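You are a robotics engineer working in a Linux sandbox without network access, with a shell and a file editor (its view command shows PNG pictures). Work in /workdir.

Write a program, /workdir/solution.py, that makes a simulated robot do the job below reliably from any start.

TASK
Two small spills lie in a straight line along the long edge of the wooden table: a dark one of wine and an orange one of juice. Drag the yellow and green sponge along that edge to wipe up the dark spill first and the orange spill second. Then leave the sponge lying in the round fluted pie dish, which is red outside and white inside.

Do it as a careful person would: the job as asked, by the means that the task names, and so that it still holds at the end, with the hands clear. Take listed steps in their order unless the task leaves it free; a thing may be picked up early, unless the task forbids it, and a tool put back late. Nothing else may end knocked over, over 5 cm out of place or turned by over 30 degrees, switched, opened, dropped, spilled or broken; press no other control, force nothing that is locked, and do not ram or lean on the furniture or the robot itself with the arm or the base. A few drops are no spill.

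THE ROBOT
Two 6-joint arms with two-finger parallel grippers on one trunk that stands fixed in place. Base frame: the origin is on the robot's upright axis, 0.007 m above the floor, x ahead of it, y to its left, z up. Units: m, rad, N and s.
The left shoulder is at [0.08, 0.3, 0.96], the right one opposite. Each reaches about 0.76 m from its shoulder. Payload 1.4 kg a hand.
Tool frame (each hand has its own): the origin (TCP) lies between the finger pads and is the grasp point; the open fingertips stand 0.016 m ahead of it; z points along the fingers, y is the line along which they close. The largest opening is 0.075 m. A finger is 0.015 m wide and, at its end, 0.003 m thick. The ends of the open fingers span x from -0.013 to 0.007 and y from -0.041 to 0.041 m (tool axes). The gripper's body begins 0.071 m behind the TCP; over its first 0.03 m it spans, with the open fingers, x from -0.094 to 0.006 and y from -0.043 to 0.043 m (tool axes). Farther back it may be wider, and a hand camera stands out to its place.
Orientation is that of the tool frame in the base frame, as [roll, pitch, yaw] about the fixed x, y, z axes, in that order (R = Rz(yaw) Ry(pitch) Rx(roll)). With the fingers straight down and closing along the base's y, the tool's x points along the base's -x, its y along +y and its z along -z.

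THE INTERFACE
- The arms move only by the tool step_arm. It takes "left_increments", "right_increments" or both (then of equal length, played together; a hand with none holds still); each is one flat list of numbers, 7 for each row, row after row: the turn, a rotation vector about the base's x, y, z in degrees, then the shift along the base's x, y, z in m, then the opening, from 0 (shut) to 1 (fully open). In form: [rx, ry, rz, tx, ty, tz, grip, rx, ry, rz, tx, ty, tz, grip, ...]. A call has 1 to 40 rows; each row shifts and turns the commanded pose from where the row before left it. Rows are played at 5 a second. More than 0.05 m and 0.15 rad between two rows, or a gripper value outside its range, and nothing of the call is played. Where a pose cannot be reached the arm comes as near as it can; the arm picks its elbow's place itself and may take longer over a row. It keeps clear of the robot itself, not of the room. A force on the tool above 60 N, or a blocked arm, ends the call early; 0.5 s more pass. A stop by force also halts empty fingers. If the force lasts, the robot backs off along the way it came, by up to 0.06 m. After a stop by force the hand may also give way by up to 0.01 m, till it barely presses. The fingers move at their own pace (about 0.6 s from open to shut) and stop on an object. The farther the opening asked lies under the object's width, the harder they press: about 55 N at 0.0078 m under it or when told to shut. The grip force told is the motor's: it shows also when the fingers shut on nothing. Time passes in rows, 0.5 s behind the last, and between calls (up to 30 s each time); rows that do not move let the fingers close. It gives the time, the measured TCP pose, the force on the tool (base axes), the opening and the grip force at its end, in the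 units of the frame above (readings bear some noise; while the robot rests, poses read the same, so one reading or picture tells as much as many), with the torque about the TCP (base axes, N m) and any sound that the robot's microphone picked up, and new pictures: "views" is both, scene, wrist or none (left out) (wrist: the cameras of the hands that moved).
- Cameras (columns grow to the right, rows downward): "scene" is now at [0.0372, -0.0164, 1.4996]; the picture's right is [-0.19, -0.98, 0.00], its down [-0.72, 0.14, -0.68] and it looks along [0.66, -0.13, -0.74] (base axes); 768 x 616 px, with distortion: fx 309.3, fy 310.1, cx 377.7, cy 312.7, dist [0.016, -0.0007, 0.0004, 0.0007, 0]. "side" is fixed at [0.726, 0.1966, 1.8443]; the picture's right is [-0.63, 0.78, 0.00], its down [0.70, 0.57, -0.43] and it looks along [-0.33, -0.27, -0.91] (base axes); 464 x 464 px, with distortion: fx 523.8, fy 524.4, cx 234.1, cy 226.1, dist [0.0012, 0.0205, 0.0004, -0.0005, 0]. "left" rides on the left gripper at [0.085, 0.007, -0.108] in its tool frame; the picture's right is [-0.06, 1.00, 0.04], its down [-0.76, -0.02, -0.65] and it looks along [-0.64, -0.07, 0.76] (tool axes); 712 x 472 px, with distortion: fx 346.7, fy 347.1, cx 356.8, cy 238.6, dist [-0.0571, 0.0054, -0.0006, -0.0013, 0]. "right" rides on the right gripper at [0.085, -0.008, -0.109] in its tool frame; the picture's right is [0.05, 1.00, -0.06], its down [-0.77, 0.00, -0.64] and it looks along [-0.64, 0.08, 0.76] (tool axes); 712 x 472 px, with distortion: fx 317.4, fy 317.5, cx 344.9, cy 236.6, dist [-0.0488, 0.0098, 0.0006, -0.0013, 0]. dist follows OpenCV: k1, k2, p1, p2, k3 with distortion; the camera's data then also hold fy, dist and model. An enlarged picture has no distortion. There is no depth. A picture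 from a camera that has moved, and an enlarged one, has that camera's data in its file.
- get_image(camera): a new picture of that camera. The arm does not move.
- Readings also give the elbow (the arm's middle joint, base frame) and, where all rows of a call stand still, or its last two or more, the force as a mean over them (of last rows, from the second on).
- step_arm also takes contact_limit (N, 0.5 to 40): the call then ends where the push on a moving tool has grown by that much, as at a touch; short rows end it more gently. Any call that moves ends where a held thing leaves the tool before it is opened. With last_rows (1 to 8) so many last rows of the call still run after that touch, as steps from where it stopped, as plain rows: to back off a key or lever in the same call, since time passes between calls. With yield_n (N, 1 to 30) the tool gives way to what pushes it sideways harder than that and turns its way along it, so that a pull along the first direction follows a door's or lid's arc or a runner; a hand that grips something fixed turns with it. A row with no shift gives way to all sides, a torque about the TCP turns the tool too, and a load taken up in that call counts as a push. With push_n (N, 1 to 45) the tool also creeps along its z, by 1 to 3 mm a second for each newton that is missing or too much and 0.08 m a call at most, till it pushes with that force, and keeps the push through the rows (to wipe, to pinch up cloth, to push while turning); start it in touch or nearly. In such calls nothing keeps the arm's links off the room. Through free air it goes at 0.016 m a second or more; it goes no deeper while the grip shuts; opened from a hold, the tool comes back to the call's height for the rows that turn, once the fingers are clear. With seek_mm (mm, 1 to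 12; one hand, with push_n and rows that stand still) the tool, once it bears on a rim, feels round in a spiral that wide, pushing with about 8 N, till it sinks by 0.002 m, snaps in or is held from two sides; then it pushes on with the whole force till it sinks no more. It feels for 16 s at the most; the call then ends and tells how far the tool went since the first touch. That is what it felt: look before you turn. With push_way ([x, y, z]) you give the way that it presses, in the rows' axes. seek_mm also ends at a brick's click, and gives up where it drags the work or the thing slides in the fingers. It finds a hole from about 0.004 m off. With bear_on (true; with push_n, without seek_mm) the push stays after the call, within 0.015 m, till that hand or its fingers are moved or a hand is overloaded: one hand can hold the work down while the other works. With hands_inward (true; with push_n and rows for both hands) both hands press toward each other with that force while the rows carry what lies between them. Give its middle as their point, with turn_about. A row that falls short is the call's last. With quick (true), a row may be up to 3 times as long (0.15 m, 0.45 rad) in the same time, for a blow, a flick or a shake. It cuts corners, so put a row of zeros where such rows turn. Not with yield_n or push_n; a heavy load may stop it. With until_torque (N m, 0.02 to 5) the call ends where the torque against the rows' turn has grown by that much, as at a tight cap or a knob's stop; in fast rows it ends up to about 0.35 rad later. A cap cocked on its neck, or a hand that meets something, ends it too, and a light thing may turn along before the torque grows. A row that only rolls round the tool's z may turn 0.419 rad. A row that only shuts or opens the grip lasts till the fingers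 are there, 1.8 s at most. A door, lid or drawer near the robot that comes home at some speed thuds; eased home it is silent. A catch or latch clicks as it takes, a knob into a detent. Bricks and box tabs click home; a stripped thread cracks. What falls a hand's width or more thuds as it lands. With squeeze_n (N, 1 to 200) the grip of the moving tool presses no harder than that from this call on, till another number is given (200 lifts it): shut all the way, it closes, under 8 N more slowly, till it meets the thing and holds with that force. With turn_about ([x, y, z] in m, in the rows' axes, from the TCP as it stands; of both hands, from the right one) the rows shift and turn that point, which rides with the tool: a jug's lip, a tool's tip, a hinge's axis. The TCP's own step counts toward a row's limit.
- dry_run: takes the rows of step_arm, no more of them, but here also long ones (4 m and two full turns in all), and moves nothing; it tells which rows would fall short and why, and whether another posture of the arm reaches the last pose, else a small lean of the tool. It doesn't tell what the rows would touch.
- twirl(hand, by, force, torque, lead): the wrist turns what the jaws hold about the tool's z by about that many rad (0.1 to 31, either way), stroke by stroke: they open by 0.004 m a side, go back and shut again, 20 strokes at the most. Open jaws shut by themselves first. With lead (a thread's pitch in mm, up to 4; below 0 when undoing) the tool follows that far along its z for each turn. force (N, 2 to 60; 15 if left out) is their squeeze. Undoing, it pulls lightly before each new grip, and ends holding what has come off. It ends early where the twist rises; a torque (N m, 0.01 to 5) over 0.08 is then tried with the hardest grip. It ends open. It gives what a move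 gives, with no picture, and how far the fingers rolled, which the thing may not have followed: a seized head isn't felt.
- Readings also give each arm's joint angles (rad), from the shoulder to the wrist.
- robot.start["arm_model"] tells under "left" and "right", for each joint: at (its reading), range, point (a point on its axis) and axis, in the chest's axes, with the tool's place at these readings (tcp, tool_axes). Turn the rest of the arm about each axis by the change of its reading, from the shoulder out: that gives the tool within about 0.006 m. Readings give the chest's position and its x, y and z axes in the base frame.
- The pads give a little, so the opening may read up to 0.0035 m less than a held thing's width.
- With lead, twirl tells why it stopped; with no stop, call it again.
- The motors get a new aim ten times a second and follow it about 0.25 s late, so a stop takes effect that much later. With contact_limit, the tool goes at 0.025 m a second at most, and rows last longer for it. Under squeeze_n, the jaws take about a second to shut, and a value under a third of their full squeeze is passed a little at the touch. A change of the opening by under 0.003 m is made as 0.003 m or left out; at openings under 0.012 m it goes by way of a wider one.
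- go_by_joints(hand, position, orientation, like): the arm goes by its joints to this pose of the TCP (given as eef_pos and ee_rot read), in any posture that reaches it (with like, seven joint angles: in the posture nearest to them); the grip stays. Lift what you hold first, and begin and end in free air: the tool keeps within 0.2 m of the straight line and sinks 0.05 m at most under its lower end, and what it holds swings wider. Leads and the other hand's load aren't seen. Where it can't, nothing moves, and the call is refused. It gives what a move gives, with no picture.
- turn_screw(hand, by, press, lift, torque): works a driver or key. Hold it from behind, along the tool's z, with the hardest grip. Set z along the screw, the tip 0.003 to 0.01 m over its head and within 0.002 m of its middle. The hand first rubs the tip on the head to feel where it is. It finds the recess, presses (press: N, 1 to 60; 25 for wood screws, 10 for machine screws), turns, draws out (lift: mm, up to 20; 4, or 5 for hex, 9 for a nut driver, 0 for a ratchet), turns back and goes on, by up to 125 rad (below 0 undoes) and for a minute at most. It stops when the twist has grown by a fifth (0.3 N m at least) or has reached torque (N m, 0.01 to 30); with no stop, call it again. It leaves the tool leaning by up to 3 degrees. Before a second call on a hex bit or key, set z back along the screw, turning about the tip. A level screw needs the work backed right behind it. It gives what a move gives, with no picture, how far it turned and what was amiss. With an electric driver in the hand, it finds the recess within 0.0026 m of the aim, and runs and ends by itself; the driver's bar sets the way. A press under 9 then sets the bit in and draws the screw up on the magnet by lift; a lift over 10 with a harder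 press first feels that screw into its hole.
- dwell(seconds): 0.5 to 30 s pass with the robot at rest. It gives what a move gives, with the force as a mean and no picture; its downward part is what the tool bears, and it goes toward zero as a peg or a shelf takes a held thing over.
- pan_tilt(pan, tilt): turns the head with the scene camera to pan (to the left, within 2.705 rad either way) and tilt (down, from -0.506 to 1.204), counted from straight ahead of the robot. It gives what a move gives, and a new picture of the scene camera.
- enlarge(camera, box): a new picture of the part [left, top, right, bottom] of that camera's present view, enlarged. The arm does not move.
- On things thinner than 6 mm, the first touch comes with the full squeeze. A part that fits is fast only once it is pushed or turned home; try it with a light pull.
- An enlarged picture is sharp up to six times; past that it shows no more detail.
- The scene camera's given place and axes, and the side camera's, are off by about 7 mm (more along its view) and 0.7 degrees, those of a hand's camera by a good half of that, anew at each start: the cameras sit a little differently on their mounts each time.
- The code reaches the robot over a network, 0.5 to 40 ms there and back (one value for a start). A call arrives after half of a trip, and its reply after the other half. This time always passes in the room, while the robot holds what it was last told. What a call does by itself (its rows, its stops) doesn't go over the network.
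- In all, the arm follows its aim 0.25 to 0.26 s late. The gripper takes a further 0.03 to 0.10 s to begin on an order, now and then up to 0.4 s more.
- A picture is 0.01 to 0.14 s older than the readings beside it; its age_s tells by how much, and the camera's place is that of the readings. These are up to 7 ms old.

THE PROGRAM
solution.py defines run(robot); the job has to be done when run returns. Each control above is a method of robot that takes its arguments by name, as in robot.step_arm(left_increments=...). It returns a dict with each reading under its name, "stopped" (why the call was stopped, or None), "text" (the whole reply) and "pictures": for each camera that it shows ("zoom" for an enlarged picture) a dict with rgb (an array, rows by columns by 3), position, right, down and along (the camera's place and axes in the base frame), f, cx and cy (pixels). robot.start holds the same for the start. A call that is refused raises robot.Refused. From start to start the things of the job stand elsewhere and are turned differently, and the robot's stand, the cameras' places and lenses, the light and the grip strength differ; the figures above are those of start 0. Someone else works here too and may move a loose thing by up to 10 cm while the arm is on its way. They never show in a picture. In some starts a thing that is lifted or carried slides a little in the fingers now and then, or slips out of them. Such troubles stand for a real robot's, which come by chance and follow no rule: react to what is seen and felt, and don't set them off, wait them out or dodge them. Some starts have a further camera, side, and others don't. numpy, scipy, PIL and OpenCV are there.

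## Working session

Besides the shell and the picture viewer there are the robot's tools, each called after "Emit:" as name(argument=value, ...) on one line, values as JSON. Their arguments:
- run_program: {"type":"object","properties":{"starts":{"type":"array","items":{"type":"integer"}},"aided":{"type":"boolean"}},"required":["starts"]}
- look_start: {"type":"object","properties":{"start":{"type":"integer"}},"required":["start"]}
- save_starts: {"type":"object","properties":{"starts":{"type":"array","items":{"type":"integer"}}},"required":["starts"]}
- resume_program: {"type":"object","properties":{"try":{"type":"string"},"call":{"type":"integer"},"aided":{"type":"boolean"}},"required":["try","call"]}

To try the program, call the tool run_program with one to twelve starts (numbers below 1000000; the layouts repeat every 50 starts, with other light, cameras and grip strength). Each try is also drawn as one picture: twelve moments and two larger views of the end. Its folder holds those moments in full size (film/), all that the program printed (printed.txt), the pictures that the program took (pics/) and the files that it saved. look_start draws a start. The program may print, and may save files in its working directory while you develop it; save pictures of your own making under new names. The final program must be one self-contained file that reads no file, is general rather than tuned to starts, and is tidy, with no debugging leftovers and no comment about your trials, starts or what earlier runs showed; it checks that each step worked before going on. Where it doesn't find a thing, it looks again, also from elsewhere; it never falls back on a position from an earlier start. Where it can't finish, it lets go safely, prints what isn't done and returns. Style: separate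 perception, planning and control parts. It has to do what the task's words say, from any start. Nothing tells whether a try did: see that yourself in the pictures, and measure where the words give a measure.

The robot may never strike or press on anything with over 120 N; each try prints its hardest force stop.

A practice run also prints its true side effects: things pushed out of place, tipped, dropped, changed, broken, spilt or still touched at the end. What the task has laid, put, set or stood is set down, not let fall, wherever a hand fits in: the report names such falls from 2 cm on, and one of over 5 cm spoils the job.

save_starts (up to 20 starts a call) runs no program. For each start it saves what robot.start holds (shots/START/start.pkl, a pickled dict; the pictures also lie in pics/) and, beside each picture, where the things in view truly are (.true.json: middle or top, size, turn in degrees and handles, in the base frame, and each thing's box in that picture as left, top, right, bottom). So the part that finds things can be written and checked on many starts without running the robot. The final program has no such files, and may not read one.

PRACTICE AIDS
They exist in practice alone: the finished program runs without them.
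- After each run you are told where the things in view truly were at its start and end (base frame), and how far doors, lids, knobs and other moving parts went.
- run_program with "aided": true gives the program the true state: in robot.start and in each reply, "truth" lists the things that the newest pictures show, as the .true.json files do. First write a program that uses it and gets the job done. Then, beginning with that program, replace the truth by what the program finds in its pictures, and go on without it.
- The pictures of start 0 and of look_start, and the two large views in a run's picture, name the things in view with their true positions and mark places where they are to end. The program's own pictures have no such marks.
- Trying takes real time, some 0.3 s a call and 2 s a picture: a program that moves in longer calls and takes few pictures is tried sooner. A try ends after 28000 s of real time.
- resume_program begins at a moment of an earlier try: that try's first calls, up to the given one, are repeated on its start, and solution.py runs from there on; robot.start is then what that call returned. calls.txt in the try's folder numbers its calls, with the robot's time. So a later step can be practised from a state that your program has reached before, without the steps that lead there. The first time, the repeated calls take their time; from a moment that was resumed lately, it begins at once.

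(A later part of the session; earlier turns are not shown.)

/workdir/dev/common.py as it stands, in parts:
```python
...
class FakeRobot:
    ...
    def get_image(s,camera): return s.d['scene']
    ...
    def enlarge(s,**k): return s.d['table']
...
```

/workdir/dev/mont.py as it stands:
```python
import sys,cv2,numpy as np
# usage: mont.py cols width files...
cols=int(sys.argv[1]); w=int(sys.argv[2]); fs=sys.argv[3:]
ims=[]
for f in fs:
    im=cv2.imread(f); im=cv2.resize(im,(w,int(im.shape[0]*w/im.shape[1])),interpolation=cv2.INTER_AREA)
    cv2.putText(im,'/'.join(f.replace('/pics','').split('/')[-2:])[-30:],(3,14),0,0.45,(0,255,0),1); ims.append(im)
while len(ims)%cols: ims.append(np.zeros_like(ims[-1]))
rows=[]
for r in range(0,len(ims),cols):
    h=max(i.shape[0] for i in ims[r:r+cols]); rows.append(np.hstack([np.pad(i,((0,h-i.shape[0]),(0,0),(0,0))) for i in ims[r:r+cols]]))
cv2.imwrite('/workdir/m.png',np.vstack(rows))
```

View /workdir/m.png

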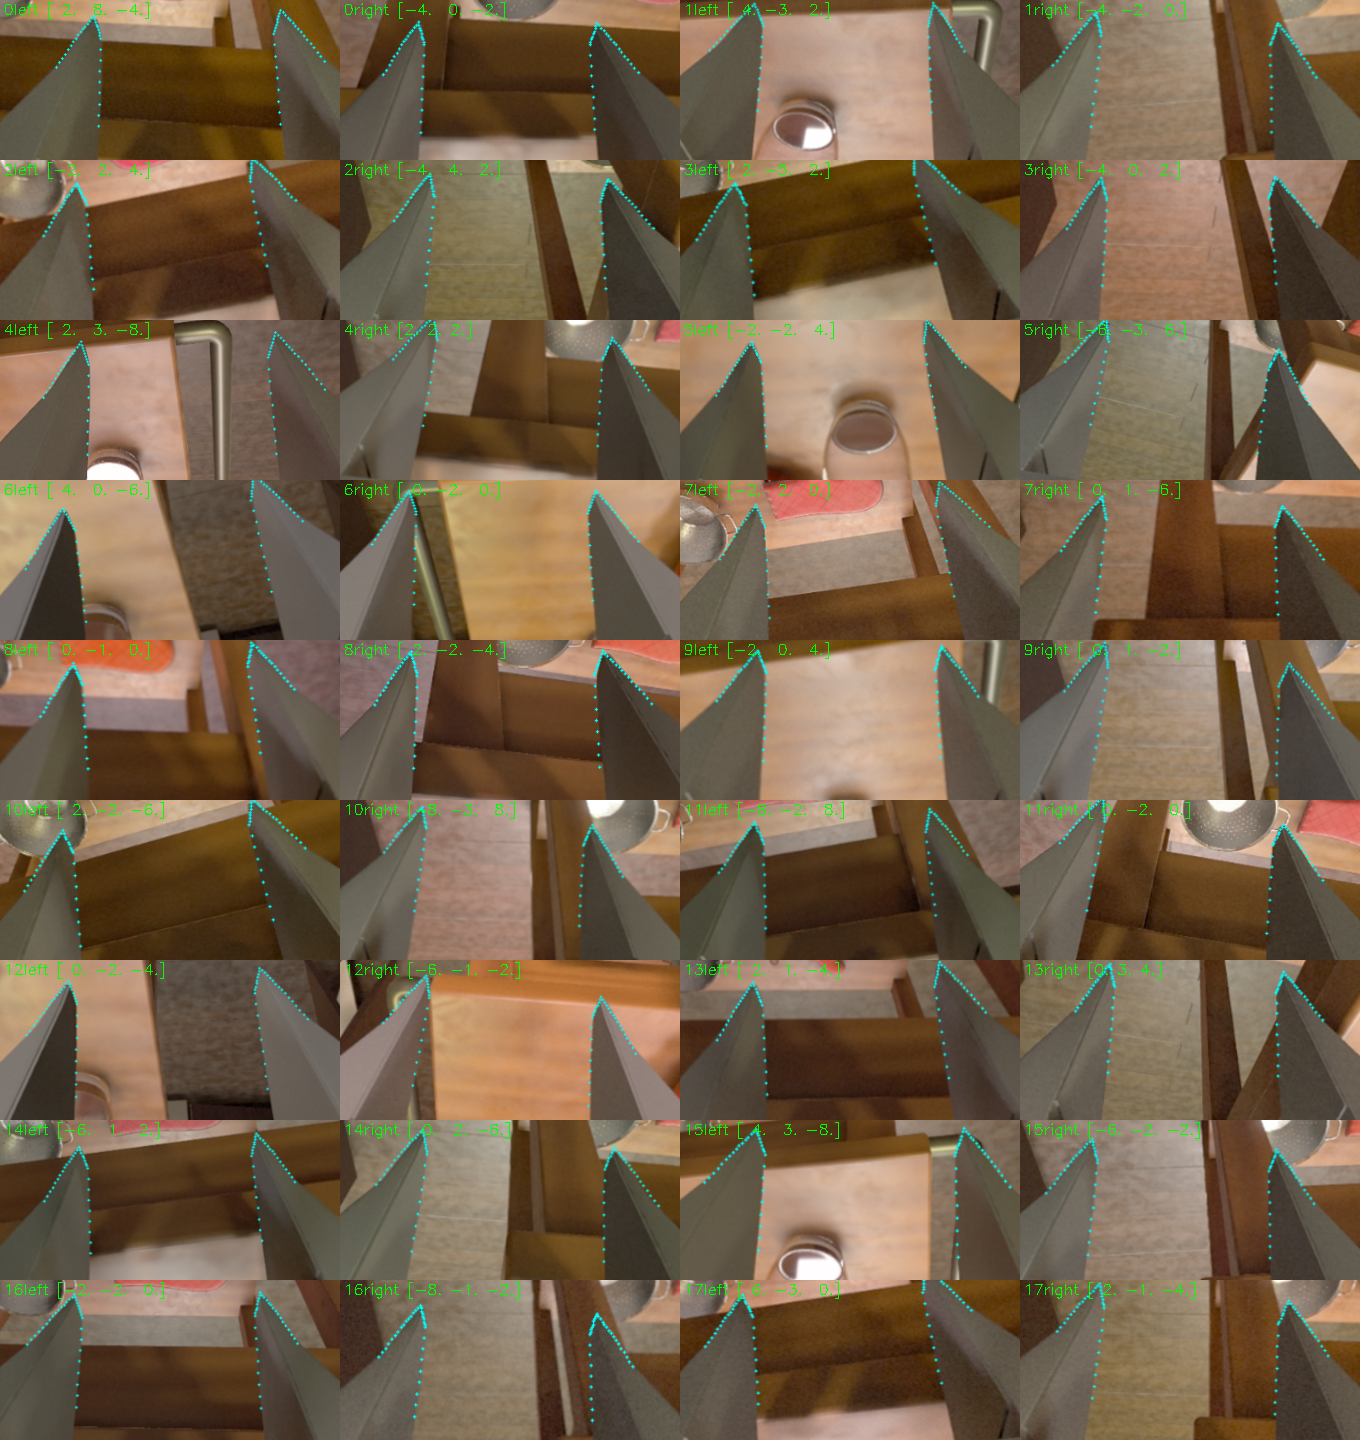

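```bash
cd /workdir && cat runs/019_start12/log.txt | cut -c1-200 | head -150
```

```text
    t=2.2 left at [0.201 0.501 1.059] err [-2. -4. -1.] rot [-0.3  0.6  0.2] F [0.0, -1.7, -1.1] w 0.0749 0.1
    t=4.5 right at [ 0.204 -0.505  1.06 ] err [ 1. -1.  0.] rot [0.2 0.  0.6] F [2.3, -3.1, 3.4] w 0.0749 0.1
  pic0 get_image scene truth [0.359, 0.1, 0.921] 96 top 0.937 NEW pie dish [0.421, -0.162, 0.927] NEW wine glass [0.561, -0.434, 0.957] 
  pic1 enlarge scene truth [0.359, 0.1, 0.921] 96 top 0.937 
  scene sponge (0.375,0.102,0.900,95) dish [ 0.433 -0.16 ] 0.134 glasses [0.538 0.207] [ 0.569 -0.428] wine [0.66  0.007] wet [0. 0.] [33. 34.] juice [ 0.665 -0.152] wet [0. 0.] [32. 26.]
take Lgrip42/0 (0.375,0.102,0.900,95) via (0.203,0.505,1.060,55) (0.203,0.505,1.060,55) (0.363,0.221,0.990,95)
    t=12.1 left at [0.362 0.223 0.989] err [-1.  2. -1.] rot [0.2 0.1 0.6] F [-3.4, 0.1, -1.1] w 0.0749 0.1
  pic2 enlarge scene truth [0.359, 0.1, 0.921] 96 top 0.937 NEW wine glass [0.517, 0.204, 0.957] 
  scene sponge (0.375,0.102,0.900,95) dish [ 0.433 -0.16 ] 0.134 glasses [0.538 0.205] [ 0.569 -0.428] wine [0.66  0.007] wet [0. 0.] [33. 34.] juice [ 0.665 -0.152] wet [0. 0.] [32. 26.]
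  pic3 get_image left truth [0.359, 0.1, 0.921] 96 top 0.937 
  measured (0.357,0.100,0.903,95) expected (0.375,0.102,0.900,95) error so far [0. 0. 0.]
    t=13.7 left at [0.372 0.135 0.986] err [-0.  0. -1.] rot [-0.3  0.4 -0. ] F [3.1, 1.1, 1.3] w 0.0749 0.1
    t=15.0 left at [0.374 0.122 0.967] err [ 1. -0.  5.] rot [-0.6 -0.5  0.1] F [1.0, 0.7, 2.7] w 0.0749 0.0
    t=15.9 left at [0.374 0.121 0.962] err [ 1. -1.  4.] rot [-0.6 -0.3  0. ] F [0.4, 2.2, 1.7] w 0.0749 0.0
  pic4 get_image left truth [0.359, 0.1, 0.921] 96 top 0.937 
  measured (0.378,0.106,0.897,95) expected (0.375,0.102,0.900,95) error so far [-0.018 -0.002  0.003]
    t=17.0 left at [0.374 0.116 0.957] err [ 0. -1.  4.] rot [-0.7 -0.4  0.2] F [0.2, 1.1, 1.7] w 0.0749 0.1
    t=17.9 left at [0.373 0.117 0.954] err [-1. -1.  4.] rot [-0.5 -0.1  0.3] F [0.9, 0.0, 1.3] w 0.0749 0.1
    t=19.2 left at [0.375 0.101 0.929] err [ 0. -1.  4.] rot [-0.5 -0.5  0.1] F [0.8, 1.1, 1.9] w 0.0749 0.2
    t=20.1 left at [0.374 0.102 0.925] err [-1. -1.  3.] rot [-0.5 -0.3  0.2] F [-0.8, 0.7, 1.3] w 0.0749 0.1
    t=21.6 left at [0.375 0.101 0.925] err [ 0. -2.  4.] rot [-0.6 -0.5  0.1] F [-1.0, 0.9, 1.5] w 0.0374 7.7
    t=23.0 left at [0.373 0.102 0.954] err [-2.  0. -6.] rot [0.  0.8 0.1] F [-0.7, 0.3, -2.4] w 0.0374 7.2
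set aside Lgrip42/0 (0.634,0.093,0.900,0) via (0.585,0.054,0.967,165) (0.585,0.054,0.967,165) (0.634,0.093,0.960,0)
    t=28.8 left at [0.634 0.092 0.965] err [-0. -1.  5.] rot [-0.4 -0.1 -0.6] F [-12.8, 6.5, -4.2] w 0.0374 6.4
    t=30.5 left at [0.631 0.092 0.925] err [ 5. -4. 17.] rot [-0.9 -2.3 -0.3] F [4.0, -2.3, 4.8] w 0.0374 7.6
    t=32.0 left at [0.631 0.092 0.922] err [ 4. -4. 15.] rot [-0.6 -1.9 -0.2] F [-1.8, 0.1, 1.3] w 0.0746 0.1
    t=34.3 left at [0.592 0.094 0.985] err [  1.   2. -13.] rot [ 0.5  1.4 -0.2] F [0.4, 0.8, -4.1] w 0.0746 0.1
    t=38.6 left at [0.218 0.502 1.058] err [-0. -1. -2.] rot [0.1 0.  0.3] F [-0.5, -2.6, -5.2] w 0.0746 0.1
  pic5 enlarge scene truth [0.504, 0.086, 0.921] 156 top 0.937 
  spill visible True wine [0.66  0.007] wet [0. 0.] [33. 34.] juice [ 0.665 -0.152] wet [0. 0.] [32. 26.]
  scene sponge (0.521,0.088,0.900,156) dish [ 0.433 -0.16 ] 0.134 glasses [0.536 0.209] [ 0.569 -0.428] wine [0.66  0.007] wet [0. 0.] [33. 34.] juice [ 0.665 -0.152] wet [0. 0.] [32. 26.]
take Lgrip42/0 (0.521,0.088,0.900,156) via (0.218,0.503,1.060,55) (0.218,0.503,1.060,55) (0.395,0.161,0.997,156)
    t=44.3 left at [0.39  0.165 0.995] err [-5.  4. -3.] rot [0.3 1.1 0.7] F [-3.2, 0.8, -1.6] w 0.0746 0.0
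  pic6 enlarge scene truth [0.504, 0.086, 0.921] 156 top 0.937 
  scene sponge (0.521,0.088,0.900,156) dish [ 0.433 -0.16 ] 0.134 glasses [ 0.569 -0.428] [0.536 0.209] wine [0.66  0.007] wet [0. 0.] [33. 34.] juice [ 0.665 -0.152] wet [0. 0.] [32. 26.]
  pic7 get_image left truth [0.504, 0.086, 0.921] 156 top 0.937 
  measured (0.519,0.087,0.900,156) expected (0.521,0.088,0.900,156) error so far [-0.015  0.002  0.   ]
    t=46.5 left at [0.484 0.103 0.984] err [-7.  2. -3.] rot [0.4 0.7 0.3] F [-5.7, 1.9, -2.3] w 0.0746 0.0
    t=47.8 left at [0.501 0.096 0.967] err [-2. -0.  4.] rot [-0.1 -0.1  0.4] F [-0.9, -0.7, 1.2] w 0.0746 0.1
    t=48.7 left at [0.503 0.096 0.963] err [-2.  0.  4.] rot [-0.1 -0.1  0.4] F [-0.8, -0.8, 1.5] w 0.0746 0.1
  pic8 get_image left truth [0.504, 0.086, 0.921] 156 top 0.937 
  measured (0.523,0.090,0.898,156) expected (0.521,0.088,0.900,156) error so far [-0.017  0.001  0.   ]
    t=49.7 left at [0.507 0.093 0.96 ] err [-1. -1.  7.] rot [-0.2 -0.2  0.2] F [-0.5, -0.3, 1.8] w 0.0746 0.2
    t=50.6 left at [0.507 0.093 0.955] err [-2. -1.  8.] rot [-0.2 -0.3  0.2] F [-0.7, -0.2, 1.9] w 0.0746 0.1
    t=52.0 left at [0.518 0.087 0.929] err [-4. -0.  4.] rot [-0.   0.1  0.2] F [-1.4, 0.2, 0.8] w 0.0746 0.1
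    t=52.9 left at [0.52  0.088 0.925] err [-4. -0.  3.] rot [0.1 0.3 0.2] F [-3.0, 0.4, 0.2] w 0.0746 0.0
    t=54.2 left at [0.523 0.086 0.927] err [-1. -2.  5.] rot [-0.3 -0.6  0.2] F [-2.2, 0.3, 0.7] w 0.0369 7.3
    t=55.5 left at [0.519 0.087 0.952] err [-2. -0. -8.] rot [0.4 0.8 0.1] F [3.8, -1.5, -1.6] w 0.0369 6.4
set aside Lgrip42/0 (0.634,0.093,0.900,0) via (0.577,0.069,0.960,172) (0.577,0.069,0.960,172) (0.634,0.093,0.960,0)
    t=59.5 left at [0.631 0.091 0.966] err [-3. -2.  6.] rot [-0.4 -0.5 -0.3] F [1.4, -1.3, 0.6] w 0.0369 6.3
    t=61.2 left at [0.63  0.091 0.928] err [ 3. -5. 20.] rot [-1.1 -2.4 -0.2] F [3.1, -2.8, 4.7] w 0.0369 7.9
    t=62.8 left at [0.629 0.091 0.922] err [ 2. -4. 15.] rot [-0.9 -1.8 -0.2] F [0.5, -1.4, 2.4] w 0.0749 0.1
    t=65.1 left at [0.591 0.092 0.987] err [  1.   0. -10.] rot [ 0.4  0.9 -0.3] F [4.3, -2.5, -0.7] w 0.0749 0.0
    t=69.3 left at [0.218 0.501 1.06 ] err [-1. -0. -2.] rot [ 0.3 -0.1  0.2] F [-1.4, -4.1, -5.9] w 0.0749 0.0
  pic9 enlarge scene truth [0.613, 0.089, 0.921] 0 top 0.937 
  spill visible True wine [0.66  0.007] wet [0. 0.] [33. 34.] juice [ 0.665 -0.152] wet [0. 0.] [32. 26.]
  scene sponge (0.630,0.091,0.900,179) dish [ 0.433 -0.16 ] 0.134 glasses [0.536 0.209] [ 0.569 -0.428] wine [0.66  0.007] wet [0. 0.] [33. 34.] juice [ 0.665 -0.152] wet [0. 0.] [32. 26.]
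drag over Rpin(30,54,88) (0.630,0.091,0.900,179) (0.659,0.040,0.900,179) (0.661,-0.055,0.900,179) via (0.203,-0.505,1.060,125) (0.203,-0.505,1.060,125) (0.474,0.044,1.038,121)
    t=76.1 right at [0.471 0.042 1.037] err [-3. -3. -1.] rot [-0.4  0.5  0.2] F [-3.2, -3.4, -1.2] w 0.0749 0.1
  pic10 enlarge scene truth [0.613, 0.089, 0.921] 0 top 0.937 
  scene sponge (0.630,0.091,0.900,179) dish [ 0.433 -0.16 ] 0.134 glasses [0.538 0.207] [ 0.569 -0.428] wine [0.66  0.007] wet [0. 0.] [33. 34.] juice [ 0.665 -0.152] wet [0. 0.] [32. 26.]
  pic11 get_image right truth [0.613, 0.089, 0.921] 0 top 0.937 
  measured (0.611,0.092,0.927,0) expected (0.630,0.091,0.900,179) error so far [0. 0. 0.]
    t=78.3 right at [0.615 0.11  0.981] err [-0.  1.  8.] rot [ 0.4 -0.7 -0.3] F [-13.3, -7.9, -3.4] w 0.0 34.7
    t=79.4 right at [0.615 0.109 0.966] err [-0.  1.  6.] rot [-0.  -0.2 -0.3] F [1.6, 1.9, 1.3] w 0.0 34.4
    t=80.3 right at [0.615 0.109 0.957] err [-0.  1.  3.] rot [-0.1  0.  -0.3] F [1.6, 0.8, 0.8] w 0.0 34.6
  pic12 get_image right truth [0.613, 0.089, 0.921] 0 top 0.937 
  measured (0.633,0.089,0.895,180) expected (0.630,0.091,0.900,0) error so far [-0.02   0.001  0.027]
    t=89.7 right at [ 0.647 -0.03   0.935] err [ 5.  9. 12.] rot [ 1.8 -2.3  0.8] F [1.0, 1.2, 1.6] w 0.0 34.4
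    t=91.4 right at [ 0.646 -0.028  0.963] err [ -0.   2. -14.] rot [-0.3  1.2  0.2] F [-1.1, -0.7, -2.8] w 0.0 34.7
    t=96.0 right at [ 0.222 -0.506  1.041] err [ 1. -2.  2.] rot [-0.2 -0.4  0.1] F [1.1, -0.9, 0.3] w 0.0 34.0
  pic13 enlarge scene truth [0.648, -0.044, 0.921] 179 top 0.937 
  spill visible False wine [0.66  0.007] wet [0. 0.] [33. 34.] juice [ 0.665 -0.152] wet [0. 0.] [32. 26.]
  scene sponge (0.665,-0.043,0.900,178) dish [ 0.433 -0.16 ] 0.134 glasses [0.536 0.207] [ 0.569 -0.428] wine [0.66  0.007] wet [0. 0.] [33. 34.] juice [ 0.665 -0.152] wet [0. 0.] [32. 26.]
drag over Rpin(45,54,-70) (0.665,-0.043,0.900,178) (0.661,-0.031,0.900,178) (0.659,0.069,0.900,178) via (0.591,-0.173,1.049,119) (0.591,-0.173,1.049,119) (0.635,-0.150,1.022,123)
    t=103.5 right at [ 0.633 -0.152  1.022] err [-2. -2.  0.] rot [-0.2  0.2 -0.8] F [-5.3, -1.0, -1.5] w 0.0749 0.0
  pic14 enlarge scene truth [0.648, -0.044, 0.921] 179 top 0.937 
  scene sponge (0.665,-0.043,0.900,178) dish [ 0.432 -0.158] 0.133 glasses [0.536 0.207] [ 0.569 -0.428] wine [0.66  0.007] wet [0. 0.] [33. 34.] juice [ 0.665 -0.152] wet [0. 0.] [32. 26.]
  pic15 get_image right truth [0.648, -0.044, 0.921] 179 top 0.937 
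  measured (0.662,-0.033,0.906,179) expected (0.665,-0.043,0.900,178) error so far [-0.018 -0.001  0.021]
    t=105.3 right at [ 0.661 -0.073  0.976] err [ 0. -0.  3.] rot [-0.1 -0.2  0.5] F [-8.8, -3.5, -2.8] w 0.0 37.3
    t=106.4 right at [ 0.661 -0.073  0.967] err [0. 0. 8.] rot [ 0.1 -0.5  0.6] F [0.2, 0.0, 1.0] w 0.0 37.4
    t=107.3 right at [ 0.66  -0.073  0.959] err [0. 0. 7.] rot [-0.  -0.4  0.5] F [1.0, -0.4, 1.8] w 0.0 37.6
  pic16 get_image right truth [0.648, -0.044, 0.921] 179 top 0.937 
  measured (0.664,-0.043,0.895,179) expected (0.665,-0.043,0.900,179) error so far [-0.02   0.009  0.027]
    t=114.9 right at [0.653 0.038 0.936] err [ 4.  2. 16.] rot [ 0.9 -2.2  0.2] F [0.5, -0.8, 2.7] w 0.0 37.4
    t=116.7 right at [0.653 0.038 0.987] err [ 0. -1.  9.] rot [ 0.4 -0.8 -0. ] F [-8.9, -6.2, -2.7] w 0.0 37.4
    t=121.5 right at [ 0.223 -0.512  1.037] err [-1.  1. -1.] rot [-0.5  0.3 -0.3] F [-1.6, 2.0, -4.4] w 0.0 37.7
  pic17 enlarge scene truth [0.646, 0.066, 0.921] 179 top 0.937 
The wine spill is wiped up.
  spill visible True juice [ 0.665 -0.152] wet [0. 0.] [32. 26.]
  scene sponge (0.664,0.068,0.900,178) dish [ 0.433 -0.16 ] 0.134 glasses [0.536 0.207] [ 0.569 -0.428] juice [ 0.665 -0.152] wet [0. 0.] [32. 26.]
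take Lgrip42/20 (0.664,0.068,0.900,178) via (0.470,0.069,1.045,180) (0.470,0.069,1.045,180) (0.508,0.052,1.016,178)
    t=128.0 left at [0.502 0.053 1.019] err [-6.  1.  3.] rot [0.2 0.1 0.1] F [-3.6, 1.1, -1.4] w 0.0749 0.1
  pic18 enlarge scene truth [0.646, 0.066, 0.921] 179 top 0.937 
  scene sponge (0.664,0.068,0.900,178) dish [ 0.433 -0.16 ] 0.134 glasses [ 0.569 -0.428] [0.504 0.191] [0.536 0.207] juice [ 0.665 -0.152] wet [0. 0.] [32. 26.]
  pic19 get_image left truth [0.646, 0.066, 0.921] 179 top 0.937 
  measured (0.657,0.068,0.907,178) expected (0.664,0.068,0.900,178) error so far [-0.016  0.003 -0.002]
    t=129.8 left at [0.608 0.071 0.994] err [-2.  1.  6.] rot [-0.2 -0.7  0.2] F [-4.2, 1.8, -1.5] w 0.0749 0.1
    t=131.1 left at [0.62  0.069 0.968] err [-3.  1.  6.] rot [ 0.2 -0.   0.2] F [-5.7, 2.6, -1.3] w 0.0749 0.0
    t=132.1 left at [0.623 0.069 0.962] err [-4.  1.  5.] rot [0.2 0.2 0.2] F [-5.7, 2.7, -1.2] w 0.0749 0.1
  pic20 get_image left truth [0.646, 0.066, 0.921] 179 top 0.937 
  measured (0.667,0.069,0.898,179) expected (0.664,0.068,0.900,178) error so far [-0.022  0.003  0.005]
    t=133.1 left at [0.627 0.069 0.959] err [-2.  0.  6.] rot [ 0.1 -0.1  0. ] F [-6.8, 2.6, -1.9] w 0.0749 0.0
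    t=134.0 left at [0.629 0.068 0.958] err [-1.  0. 10.] rot [-0.2 -0.5 -0.1] F [1.5, -0.8, 1.9] w 0.0749 0.0
    t=134.9 left at [0.629 0.068 0.95 ] err [-1. -0.  6.] rot [ 0.1  0.  -0.1] F [1.1, -1.3, 2.0] w 0.0749 0.0
    t=135.8 left at [0.629 0.068 0.95 ] err [-1. -0.  3.] rot [ 0.2 -0.  -0. ] F [-3.6, 1.6, -0.9] w 0.0749 0.2
    t=137.2 left at [0.64  0.069 0.93 ] err [-3.  1.  5.] rot [0.2 0.2 0.2] F [-11.4, 5.1, -2.1] w 0.0749 0.1
    t=138.1 left at [0.643 0.068 0.926] err [-3.  1.  5.] rot [0.2 0.1 0.3] F [-7.6, 3.2, -1.6] w 0.0749 0.1
    t=139.4 left at [0.646 0.067 0.929] err [-0. -0.  8.] rot [-0.1 -0.5  0.2] F [-5.5, 2.7, 0.6] w 0.0372 6.3
    t=140.7 left at [0.645 0.071 0.965] err [1. 3. 5.] rot [ 0.1 -0.4  0.6] F [-6.6, 2.7, -0.7] w 0.0369 6.0
set aside Lgrip42/20 (0.394,0.118,0.900,30) via (0.393,0.070,0.966,25) (0.393,0.070,0.966,25) (0.376,0.108,0.960,30)
    t=145.7 left at [0.379 0.106 0.961] err [ 2. -2.  1.] rot [-0.3  0.3 -0.8] F [2.1, -3.4, 1.5] w 0.0369 5.3
    t=147.2 left at [0.376 0.11  0.928] err [ 4.  0. 12.] rot [-0.4 -1.3 -0.3] F [0.3, -2.7, 4.4] w 0.0372 7.0
    t=148.6 left at [0.375 0.11  0.927] err [ 3.  1. 11.] rot [-0.2 -1.2 -0.2] F [-0.6, -1.7, 2.1] w 0.0749 0.1
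    t=150.9 left at [0.341 0.094 0.998] err [ 0.  4. -4.] rot [ 0.4  0.8 -0.3] F [-0.4, 2.2, -3.6] w 0.0749 0.0
    t=154.1 left at [0.224 0.504 1.06 ] err [2. 3. 2.] rot [ 0.4  0.2 -0. ] F [-2.1, -3.3, -5.1] w 0.0749 0.1
  pic21 enlarge scene truth [0.37, 0.116, 0.921] 31 top 0.937 
  spill visible True juice [ 0.665 -0.152] wet [0. 0.] [32. 26.]
  scene sponge (0.386,0.118,0.900,31) dish [ 0.433 -0.16 ] 0.134 glasses [0.536 0.207] [ 0.569 -0.428] juice [ 0.665 -0.152] wet [0. 0.] [32. 26.]
take Rgrip42/20 (0.386,0.118,0.900,31) via (0.224,-0.514,1.038,125) (0.315,-0.183,1.032,14) (0.223,-0.039,0.994,31)
    t=160.6 right at [ 0.222 -0.039  0.998] err [-1. -0.  4.] rot [0.4 0.3 0.1] F [0.9, 0.9, 1.4] w 0.0749 0.0
  pic22 enlarge scene truth [0.37, 0.116, 0.921] 31 top 0.937 
  scene sponge (0.386,0.118,0.900,31) dish [ 0.433 -0.16 ] 0.134 glasses [0.536 0.207] [ 0.569 -0.428] juice [ 0.665 -0.152] wet [0. 0.] [32. 26.]
  pic23 get_image right truth [0.37, 0.116, 0.921] 31 top 0.937 
  measured (0.381,0.116,0.903,31) expected (0.386,0.118,0.900,31) error so far [-0.021  0.009  0.022]
    t=163.0 right at [0.339 0.092 0.991] err [-1.  1.  4.] rot [ 0.6 -0.3 -0.2] F [-3.3, -5.5, -4.4] w 0.0749 0.1
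    t=164.3 right at [0.35  0.099 0.97 ] err [-1.  1.  8.] rot [ 0.6 -0.3 -0.2] F [0.2, -0.1, 1.5] w 0.0749 0.0
    t=165.2 right at [0.352 0.098 0.964] err [-0.  2.  7.] rot [ 0.6 -0.3 -0.3] F [0.7, -0.2, 1.8] w 0.0749 0.0
  pic24 get_image right truth [0.37, 0.116, 0.921] 31 top 0.937 
  measured (0.395,0.119,0.895,31) expected (0.386,0.118,0.900,31) error so far [-0.026  0.007  0.025]
    t=166.4 right at [0.354 0.098 0.955] err [-2. -2.  2.] rot [-0.3  0.3 -0.2] F [-3.3, -5.2, -0.9] w 0.0749 0.0
    t=167.3 right at [0.355 0.1   0.953] err [-2. -2.  2.] rot [-0.3  0.2 -0.2] F [-2.6, -3.7, -0.6] w 0.0749 0.1
    t=168.7 right at [0.369 0.109 0.933] err [0. 1. 8.] rot [ 0.5 -0.3 -0.3] F [-0.9, -1.7, 0.2] w 0.0749 0.0
    t=169.6 right at [0.369 0.108 0.926] err [0. 1. 7.] rot [ 0.4 -0.2 -0.2] F [-0.1, 0.1, 0.9] w 0.0749 0.1
    t=170.9 right at [0.37  0.11  0.927] err [1. 3. 8.] rot [ 0.8 -0.7 -0.1] F [-1.2, -1.3, 2.4] w 0.0372 6.7
    t=172.2 right at [0.369 0.108 0.958] err [ 1.  0. -2.] rot [-0.3  0.  -0.1] F [-1.6, -2.2, -3.1] w 0.0372 6.2
wipe Rgrip42/20 (0.656,-0.112,0.900,1) (0.658,-0.188,0.900,1) (0.674,-0.188,0.900,1) (0.672,-0.112,0.900,1) via (0.530,0.008,0.966,16) (0.530,0.008,0.966,16) (0.636,-0.113,0.960,1)
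    t=177.8 right at [ 0.636 -0.112  0.963] err [-1.  0.  3.] rot [ 0.  -0.1  0.2] F [-11.8, -3.7, -5.6] w 0.0372 5.9
    t=185.9 right at [ 0.652 -0.115  0.926] err [ 8. -1. 21.] rot [ 0.4 -3.1 -0.1] F [-7.2, -2.9, 1.0] w 0.0372 6.6
Setback: the right arm stopped: out of reach.
    t=189.1 right at [ 0.647 -0.113  0.923] err [ 4.  4. 16.] rot [ 0.8 -2.4  0. ] F [-1.4, 1.0, 4.8] w 0.0374 6.8
Setback: the right arm stopped: out of reach.
    t=192.6 right at [ 0.605 -0.115  0.97 ] err [ -3.  -2. -33.] rot [-0.2  1.   0.3] F [1.6, -0.3, -1.8] w 0.0749 0.0
    t=196.5 right at [ 0.213 -0.514  1.012] err [ -7.  -1. -27.] rot [ 0.1  0.8 -0.3] F [-2.5, 3.8, -3.3] w 0.0749 0.1
  pic25 enlarge scene truth [0.647, -0.107, 0.921] 2 top 0.937 
  spill visible False juice [ 0.665 -0.152] wet [0. 0.] [32. 26.]
  scene sponge (0.663,-0.106,0.900,2) dish [ 0.433 -0.16 ] 0.134 glasses [0.536 0.207] [ 0.569 -0.428] juice [ 0.665 -0.152] wet [0. 0.] [32. 26.]
take Rgrip42/20 (0.663,-0.106,0.900,2) via (0.220,-0.513,1.039,125) (0.220,-0.513,1.039,125) (0.487,-0.180,1.018,2)
    t=202.2 right at [ 0.479 -0.182  0.989] err [ -8.  -3. -29.] rot [ 0.2  1.  -0.5] F [-4.1, -2.9, -1.8] w 0.0749 0.1
```

View /workdir/runs/019_start12/film.png

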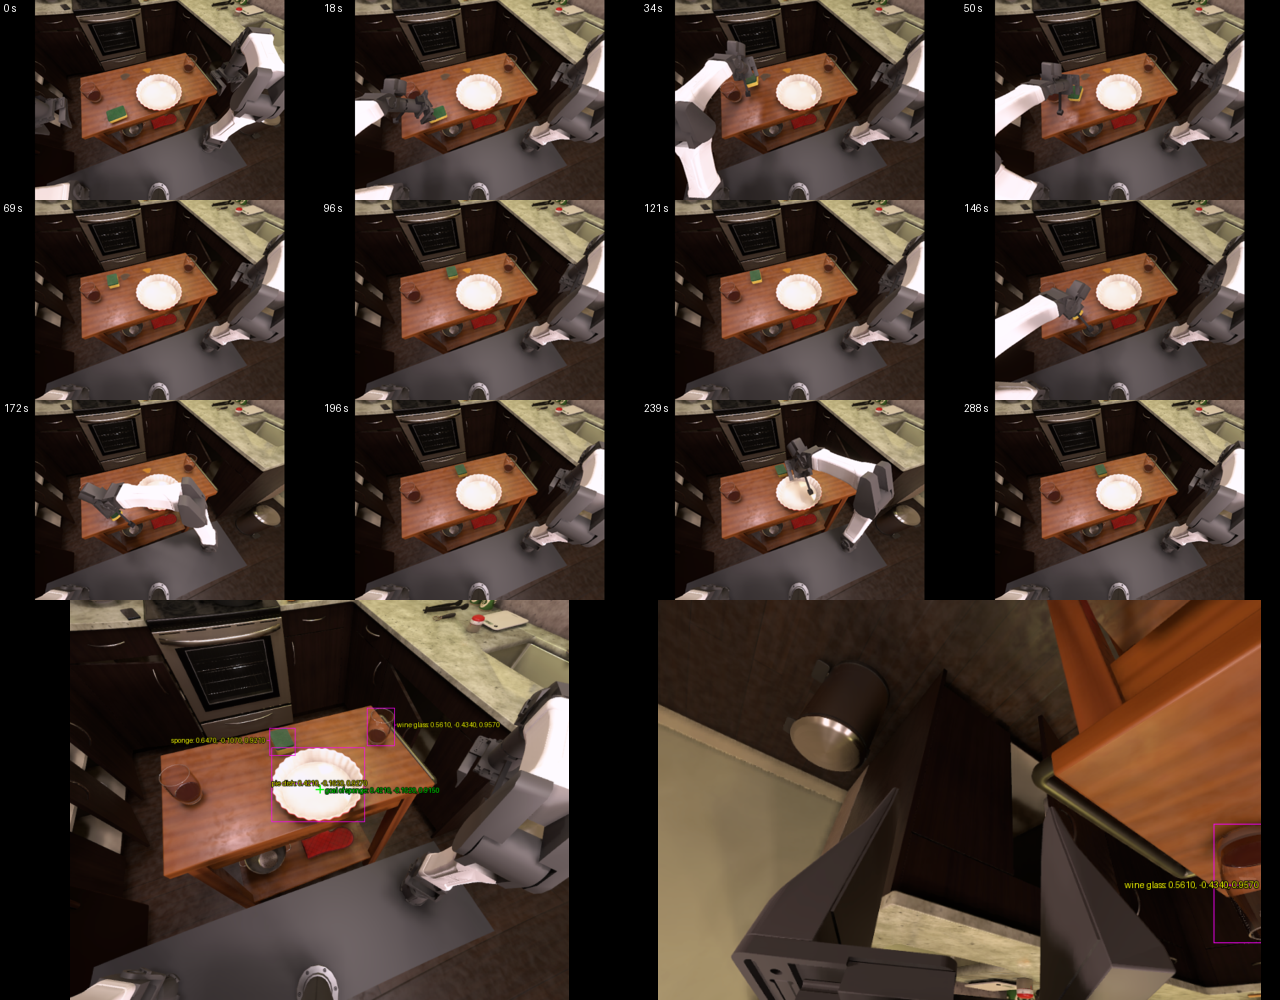

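```bash
cd /workdir && grep -n -i "reach" runs/019_start12/calls.txt | head; sed -n 1,12p runs/019_start12/calls.txt | cut -c1-250; python - <<'E'
import cv2,glob,pickle
f=sorted(glob.glob('runs/019_start12/film/*'))[2]
im=cv2.imread(f); print(im.shape)
a=cv2.resize(im[120:380,120:440],None,fx=2.2,fy=2.2,interpolation=cv2.INTER_CUBIC)
fs=sorted(glob.glob('runs/019_start12/pics/*right.png')); b=cv2.imread(fs[-1])
import numpy as np
cv2.imwrite('m.png',np.hstack([a[:472],b]))
S=pickle.load(open('runs/019_start12/shots.pkl','rb'))
print(S[3]['reply']['text'])
E
```

```text
1 2.2 s step_arm
2 4.5 s step_arm
3 4.5 s get_image
4 4.9 s enlarge
5 12.1 s step_arm
6 12.1 s enlarge
7 12.2 s get_image
8 13.7 s step_arm
9 15.0 s step_arm
10 15.9 s step_arm
11 15.9 s get_image
12 17.0 s step_arm
(400, 640, 3)
t: 12.1
left_eef_pos: [0.3618, 0.2231, 0.9892]
left_ee_rot: [-3.14, 0.73, 1.674]
left_force: [-3.4, 0.1, -1.1]
left_mean force: [-3.11, -0.34, -1.69]
left_moment: [0.06, 0.02, 0.04]
left_grip_width: 0.0749
left_grip_force: 0.1
left_joint angles: [-0.002, 0.059, 0.0, 1.78, 1.215, 0.846, -1.438]
left_elbow: [0.0959, 0.3, 1.2242]
right_eef_pos: [0.2043, -0.5054, 1.0604]
right_ee_rot: [-3.141, 0.345, 2.194]
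right_force: [1.8, -1.3, 2.6]
right_mean force: [1.86, -1.5, 2.67]
right_moment: [0.08, -0.02, 0.0]
right_grip_width: 0.0749
right_grip_force: 0.1
right_joint angles: [-0.958, -0.182, 0.0, 1.662, 1.316, 1.567, -0.01]
right_elbow: [0.044, -0.2771, 1.2199]
left joints allow a turn about the tool's z of: [0.524, -3.665]
chest position: [0.0001, 0.0001, 0.9599]
chest axes: [[1.0, 0.0, 0.0], [0.0, 1.0, 0.0], [0.0, 0.0, 1.0]]
head pan, tilt: [-0.344, 0.99]
```

View /workdir/m.png

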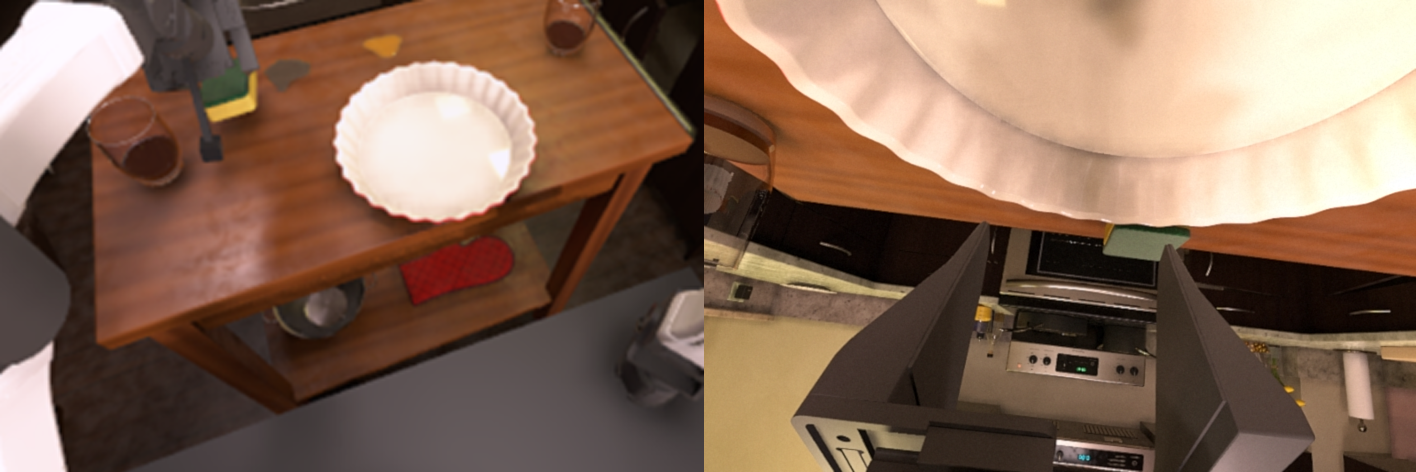

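```bash
cd /workdir && python - <<'E'
import cv2,glob,numpy as np
fs=sorted(glob.glob('runs/019_start12/film/*'))
cv2.imwrite('m.png',np.hstack([cv2.resize(cv2.imread(fs[i])[110:240,160:290],None,fx=4,fy=4,interpolation=cv2.INTER_CUBIC) for i in (2,3,4)]))
E
sed -n 12,32p runs/019_start12/calls.txt
```

```text
12 17.0 s step_arm
13 17.9 s step_arm
14 19.2 s step_arm
15 20.1 s step_arm
16 21.6 s step_arm
17 23.0 s step_arm
18 28.8 s step_arm
19 30.5 s step_arm
20 32.0 s step_arm
21 34.3 s step_arm
22 38.6 s step_arm
23 38.6 s enlarge
24 44.3 s step_arm
25 44.3 s enlarge
26 44.4 s get_image
27 46.5 s step_arm
28 47.8 s step_arm
29 48.7 s step_arm
30 48.7 s get_image
31 49.7 s step_arm
32 50.6 s step_arm
```

View /workdir/m.png

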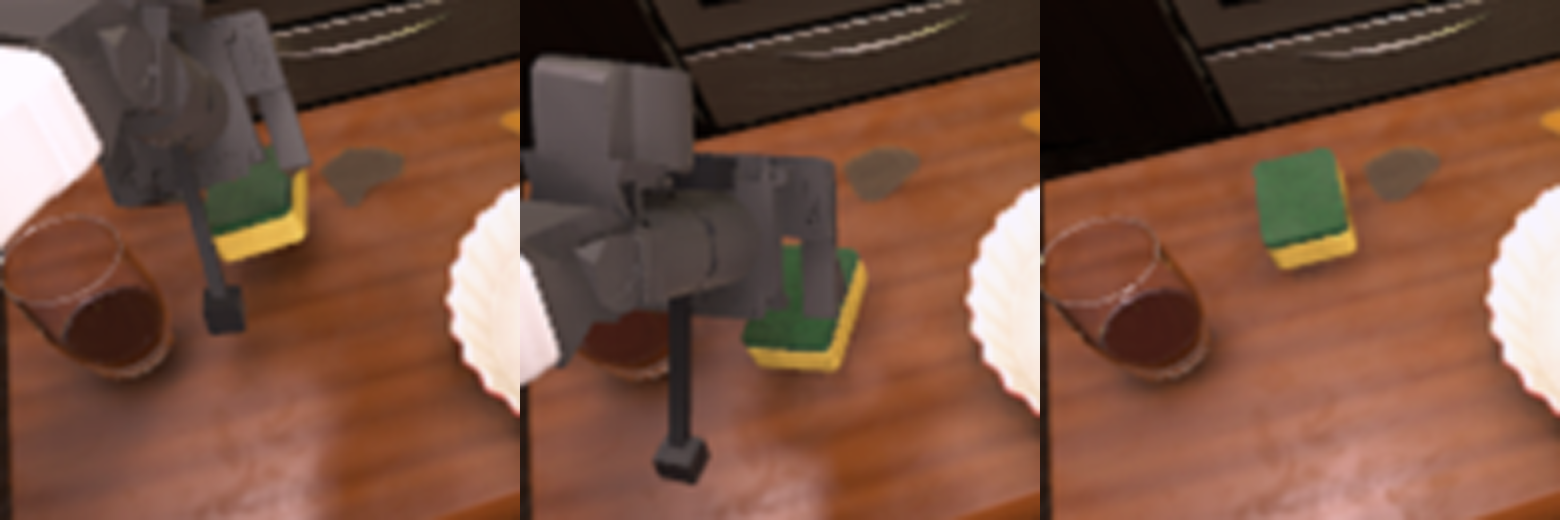

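```bash
cd /workdir && cat > solution.py <<'E'
def run(robot):
    def look():
        robot.get_image(camera="left")
        robot.enlarge(camera="scene", box=[200,190,340,310])
    look()
    r = robot.step_arm(left_increments=[0,0,0,0,0,0,1]*3); print(r["text"][-400:], r["stopped"])
    look()
    r = robot.step_arm(left_increments=[0,0,0,-0.006,0,0.011,1]*3); print(r["text"][-400:], r["stopped"])
    look()
    r = robot.step_arm(left_increments=[0,0,0,-0.006,0,0.011,1]*4); print(r["text"][-400:], r["stopped"])
    look()
E
```

```text
(no output)
```

Emit:
resume_program(try="019_start12", call=19, aided=true)

```text
start 12: the program ran to its end; ended at 34 s after 11 calls; force stops 0; side effects: sponge was laid on the spill, not wiped over it; picture: runs/020_start12/film.png
truly, at the start (base frame, m): sponge middle [0.359, 0.1, 0.921]; pie dish middle [0.421, -0.162, 0.927], turned -12.0 degrees; wine glass middle [0.517, 0.204, 0.957], turned -53.0 degrees; wine glass middle [0.561, -0.434, 0.957], turned -96.0 degrees
truly, at the end (base frame, m): sponge middle [0.609, 0.091, 0.921]; pie dish middle [0.421, -0.162, 0.927], turned -12.0 degrees; wine glass middle [0.517, 0.204, 0.957], turned -53.0 degrees; wine glass middle [0.561, -0.434, 0.957], turned -96.0 degrees
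 -1.63, 2.49]
right_moment: [0.07, 0.0, 0.03]
right_grip_width: 0.0749
right_grip_force: 0.0
right_joint angles: [-0.958, -0.182, 0.0, 1.662, 1.316, 1.567, -0.01]
right_elbow: [0.044, -0.2769, 1.2202]
left joints allow a turn about the tool's z of: [2.443, -1.745]
chest position: [0.0001, 0.0001, 0.9599]
chest axes: [[1.0, 0.0, 0.0], [0.0, 1.0, 0.0], [0.0, 0.0, 1.0]]
head pan, tilt: [-0.344, 0.99] None
, -1.5, 2.8]
right_moment: [0.03, 0.01, 0.06]
right_grip_width: 0.0749
right_grip_force: 0.0
right_joint angles: [-0.958, -0.182, 0.0, 1.662, 1.316, 1.567, -0.01]
right_elbow: [0.044, -0.2769, 1.2202]
left joints allow a turn about the tool's z of: [2.443, -1.745]
chest position: [0.0001, 0.0001, 0.9599]
chest axes: [[1.0, 0.0, 0.0], [0.0, 1.0, 0.0], [0.0, 0.0, 1.0]]
head pan, tilt: [-0.344, 0.99] None
, -1.2, 2.0]
right_moment: [0.04, 0.02, 0.05]
right_grip_width: 0.0749
right_grip_force: 0.0
right_joint angles: [-0.958, -0.182, 0.0, 1.662, 1.316, 1.567, -0.01]
right_elbow: [0.044, -0.2769, 1.2202]
left joints allow a turn about the tool's z of: [2.443, -1.745]
chest position: [0.0001, 0.0001, 0.9599]
chest axes: [[1.0, 0.0, 0.0], [0.0, 1.0, 0.0], [0.0, 0.0, 1.0]]
head pan, tilt: [-0.344, 0.99] None
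```

```bash
cd /workdir && ls runs/020_start12/pics/*.png; python dev/mont.py 4 470 $(ls runs/020_start12/pics/*left.png | tail -4) $(ls runs/020_start12/pics/*zoom.png | tail -4)
```

```text
runs/020_start12/pics/025_left.png
runs/020_start12/pics/026_zoom.png
runs/020_start12/pics/028_left.png
runs/020_start12/pics/029_zoom.png
runs/020_start12/pics/031_left.png
runs/020_start12/pics/032_zoom.png
runs/020_start12/pics/035_left.png
runs/020_start12/pics/036_zoom.png
```

View /workdir/m.png

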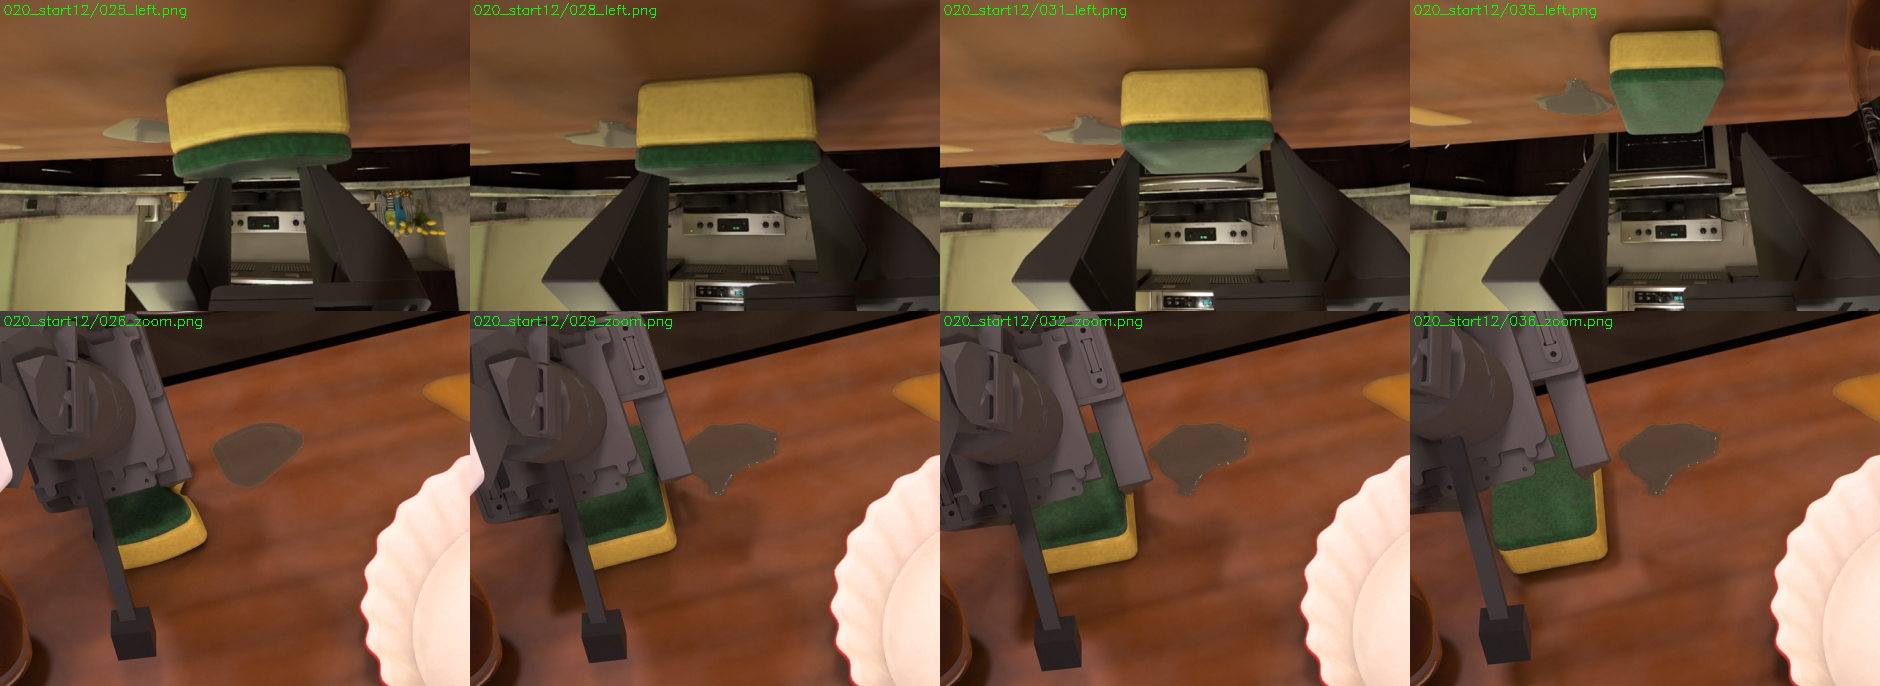

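```bash
cd /workdir && cat > solution.py <<'E'
def run(robot):
    def look():
        r = robot.get_image(camera="left")
        print([s for s in r["truth"] if s["name"]=="sponge"])
        robot.enlarge(camera="scene", box=[200,190,340,310])
    look()
    if "side" in robot.start.get("pictures", {}) or True:
        try: robot.get_image(camera="side")
        except Exception as e: print(e)
    robot.dwell(seconds=1.0)
    look()
E
```

```text
(no output)
```

Emit:
resume_program(try="019_start12", call=21, aided=true)

```text
start 12: the program ran to its end; ended at 36 s after 6 calls; force stops 0; side effects: sponge is still touched; sponge was laid on the spill, not wiped over it; picture: runs/021_start12/film.png
truly, at the start (base frame, m): sponge middle [0.359, 0.1, 0.921]; pie dish middle [0.421, -0.162, 0.927], turned -12.0 degrees; wine glass middle [0.517, 0.204, 0.957], turned -53.0 degrees; wine glass middle [0.561, -0.434, 0.957], turned -96.0 degrees
truly, at the end (base frame, m): sponge middle [0.583, 0.086, 0.959]; pie dish middle [0.421, -0.162, 0.927], turned -12.0 degrees; wine glass middle [0.517, 0.204, 0.957], turned -53.0 degrees; wine glass middle [0.561, -0.434, 0.957], turned -96.0 degrees
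[{'name': 'sponge', 'centre': [0.583, 0.086, 0.958], 'corners': [[0.632, 0.113, 0.958], [0.539, 0.118, 0.951], [0.535, 0.059, 0.959], [0.628, 0.054, 0.966]], 'top_z': 0.985}]
[{'name': 'sponge', 'centre': [0.583, 0.086, 0.959], 'corners': [[0.631, 0.114, 0.958], [0.538, 0.118, 0.95], [0.535, 0.059, 0.958], [0.628, 0.055, 0.967]], 'top_z': 0.985}]
```

Emit:
resume_program(try="019_start12", call=20, aided=true)

```text
start 12: the program ran to its end; ended at 34 s after 6 calls; force stops 0; side effects: sponge was laid on the spill, not wiped over it; picture: runs/022_start12/film.png
truly, at the start (base frame, m): sponge middle [0.359, 0.1, 0.921]; pie dish middle [0.421, -0.162, 0.927], turned -12.0 degrees; wine glass middle [0.517, 0.204, 0.957], turned -53.0 degrees; wine glass middle [0.561, -0.434, 0.957], turned -96.0 degrees
truly, at the end (base frame, m): sponge middle [0.612, 0.088, 0.921]; pie dish middle [0.421, -0.162, 0.927], turned -12.0 degrees; wine glass middle [0.517, 0.204, 0.957], turned -53.0 degrees; wine glass middle [0.561, -0.434, 0.957], turned -96.0 degrees
[{'name': 'sponge', 'centre': [0.612, 0.088, 0.921], 'corners': [[0.657, 0.059, 0.908], [0.656, 0.118, 0.908], [0.567, 0.118, 0.908], [0.567, 0.058, 0.908]], 'top_z': 0.937}]
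[{'name': 'sponge', 'centre': [0.612, 0.088, 0.921], 'corners': [[0.657, 0.059, 0.908], [0.656, 0.118, 0.908], [0.567, 0.118, 0.908], [0.567, 0.058, 0.908]], 'top_z': 0.937}]
```

```bash
cd /workdir && python dev/mont.py 3 620 $(ls runs/021_start12/pics/*.png | head -3) $(ls runs/022_start12/pics/*.png | head -3)
```

```text
(no output)
```

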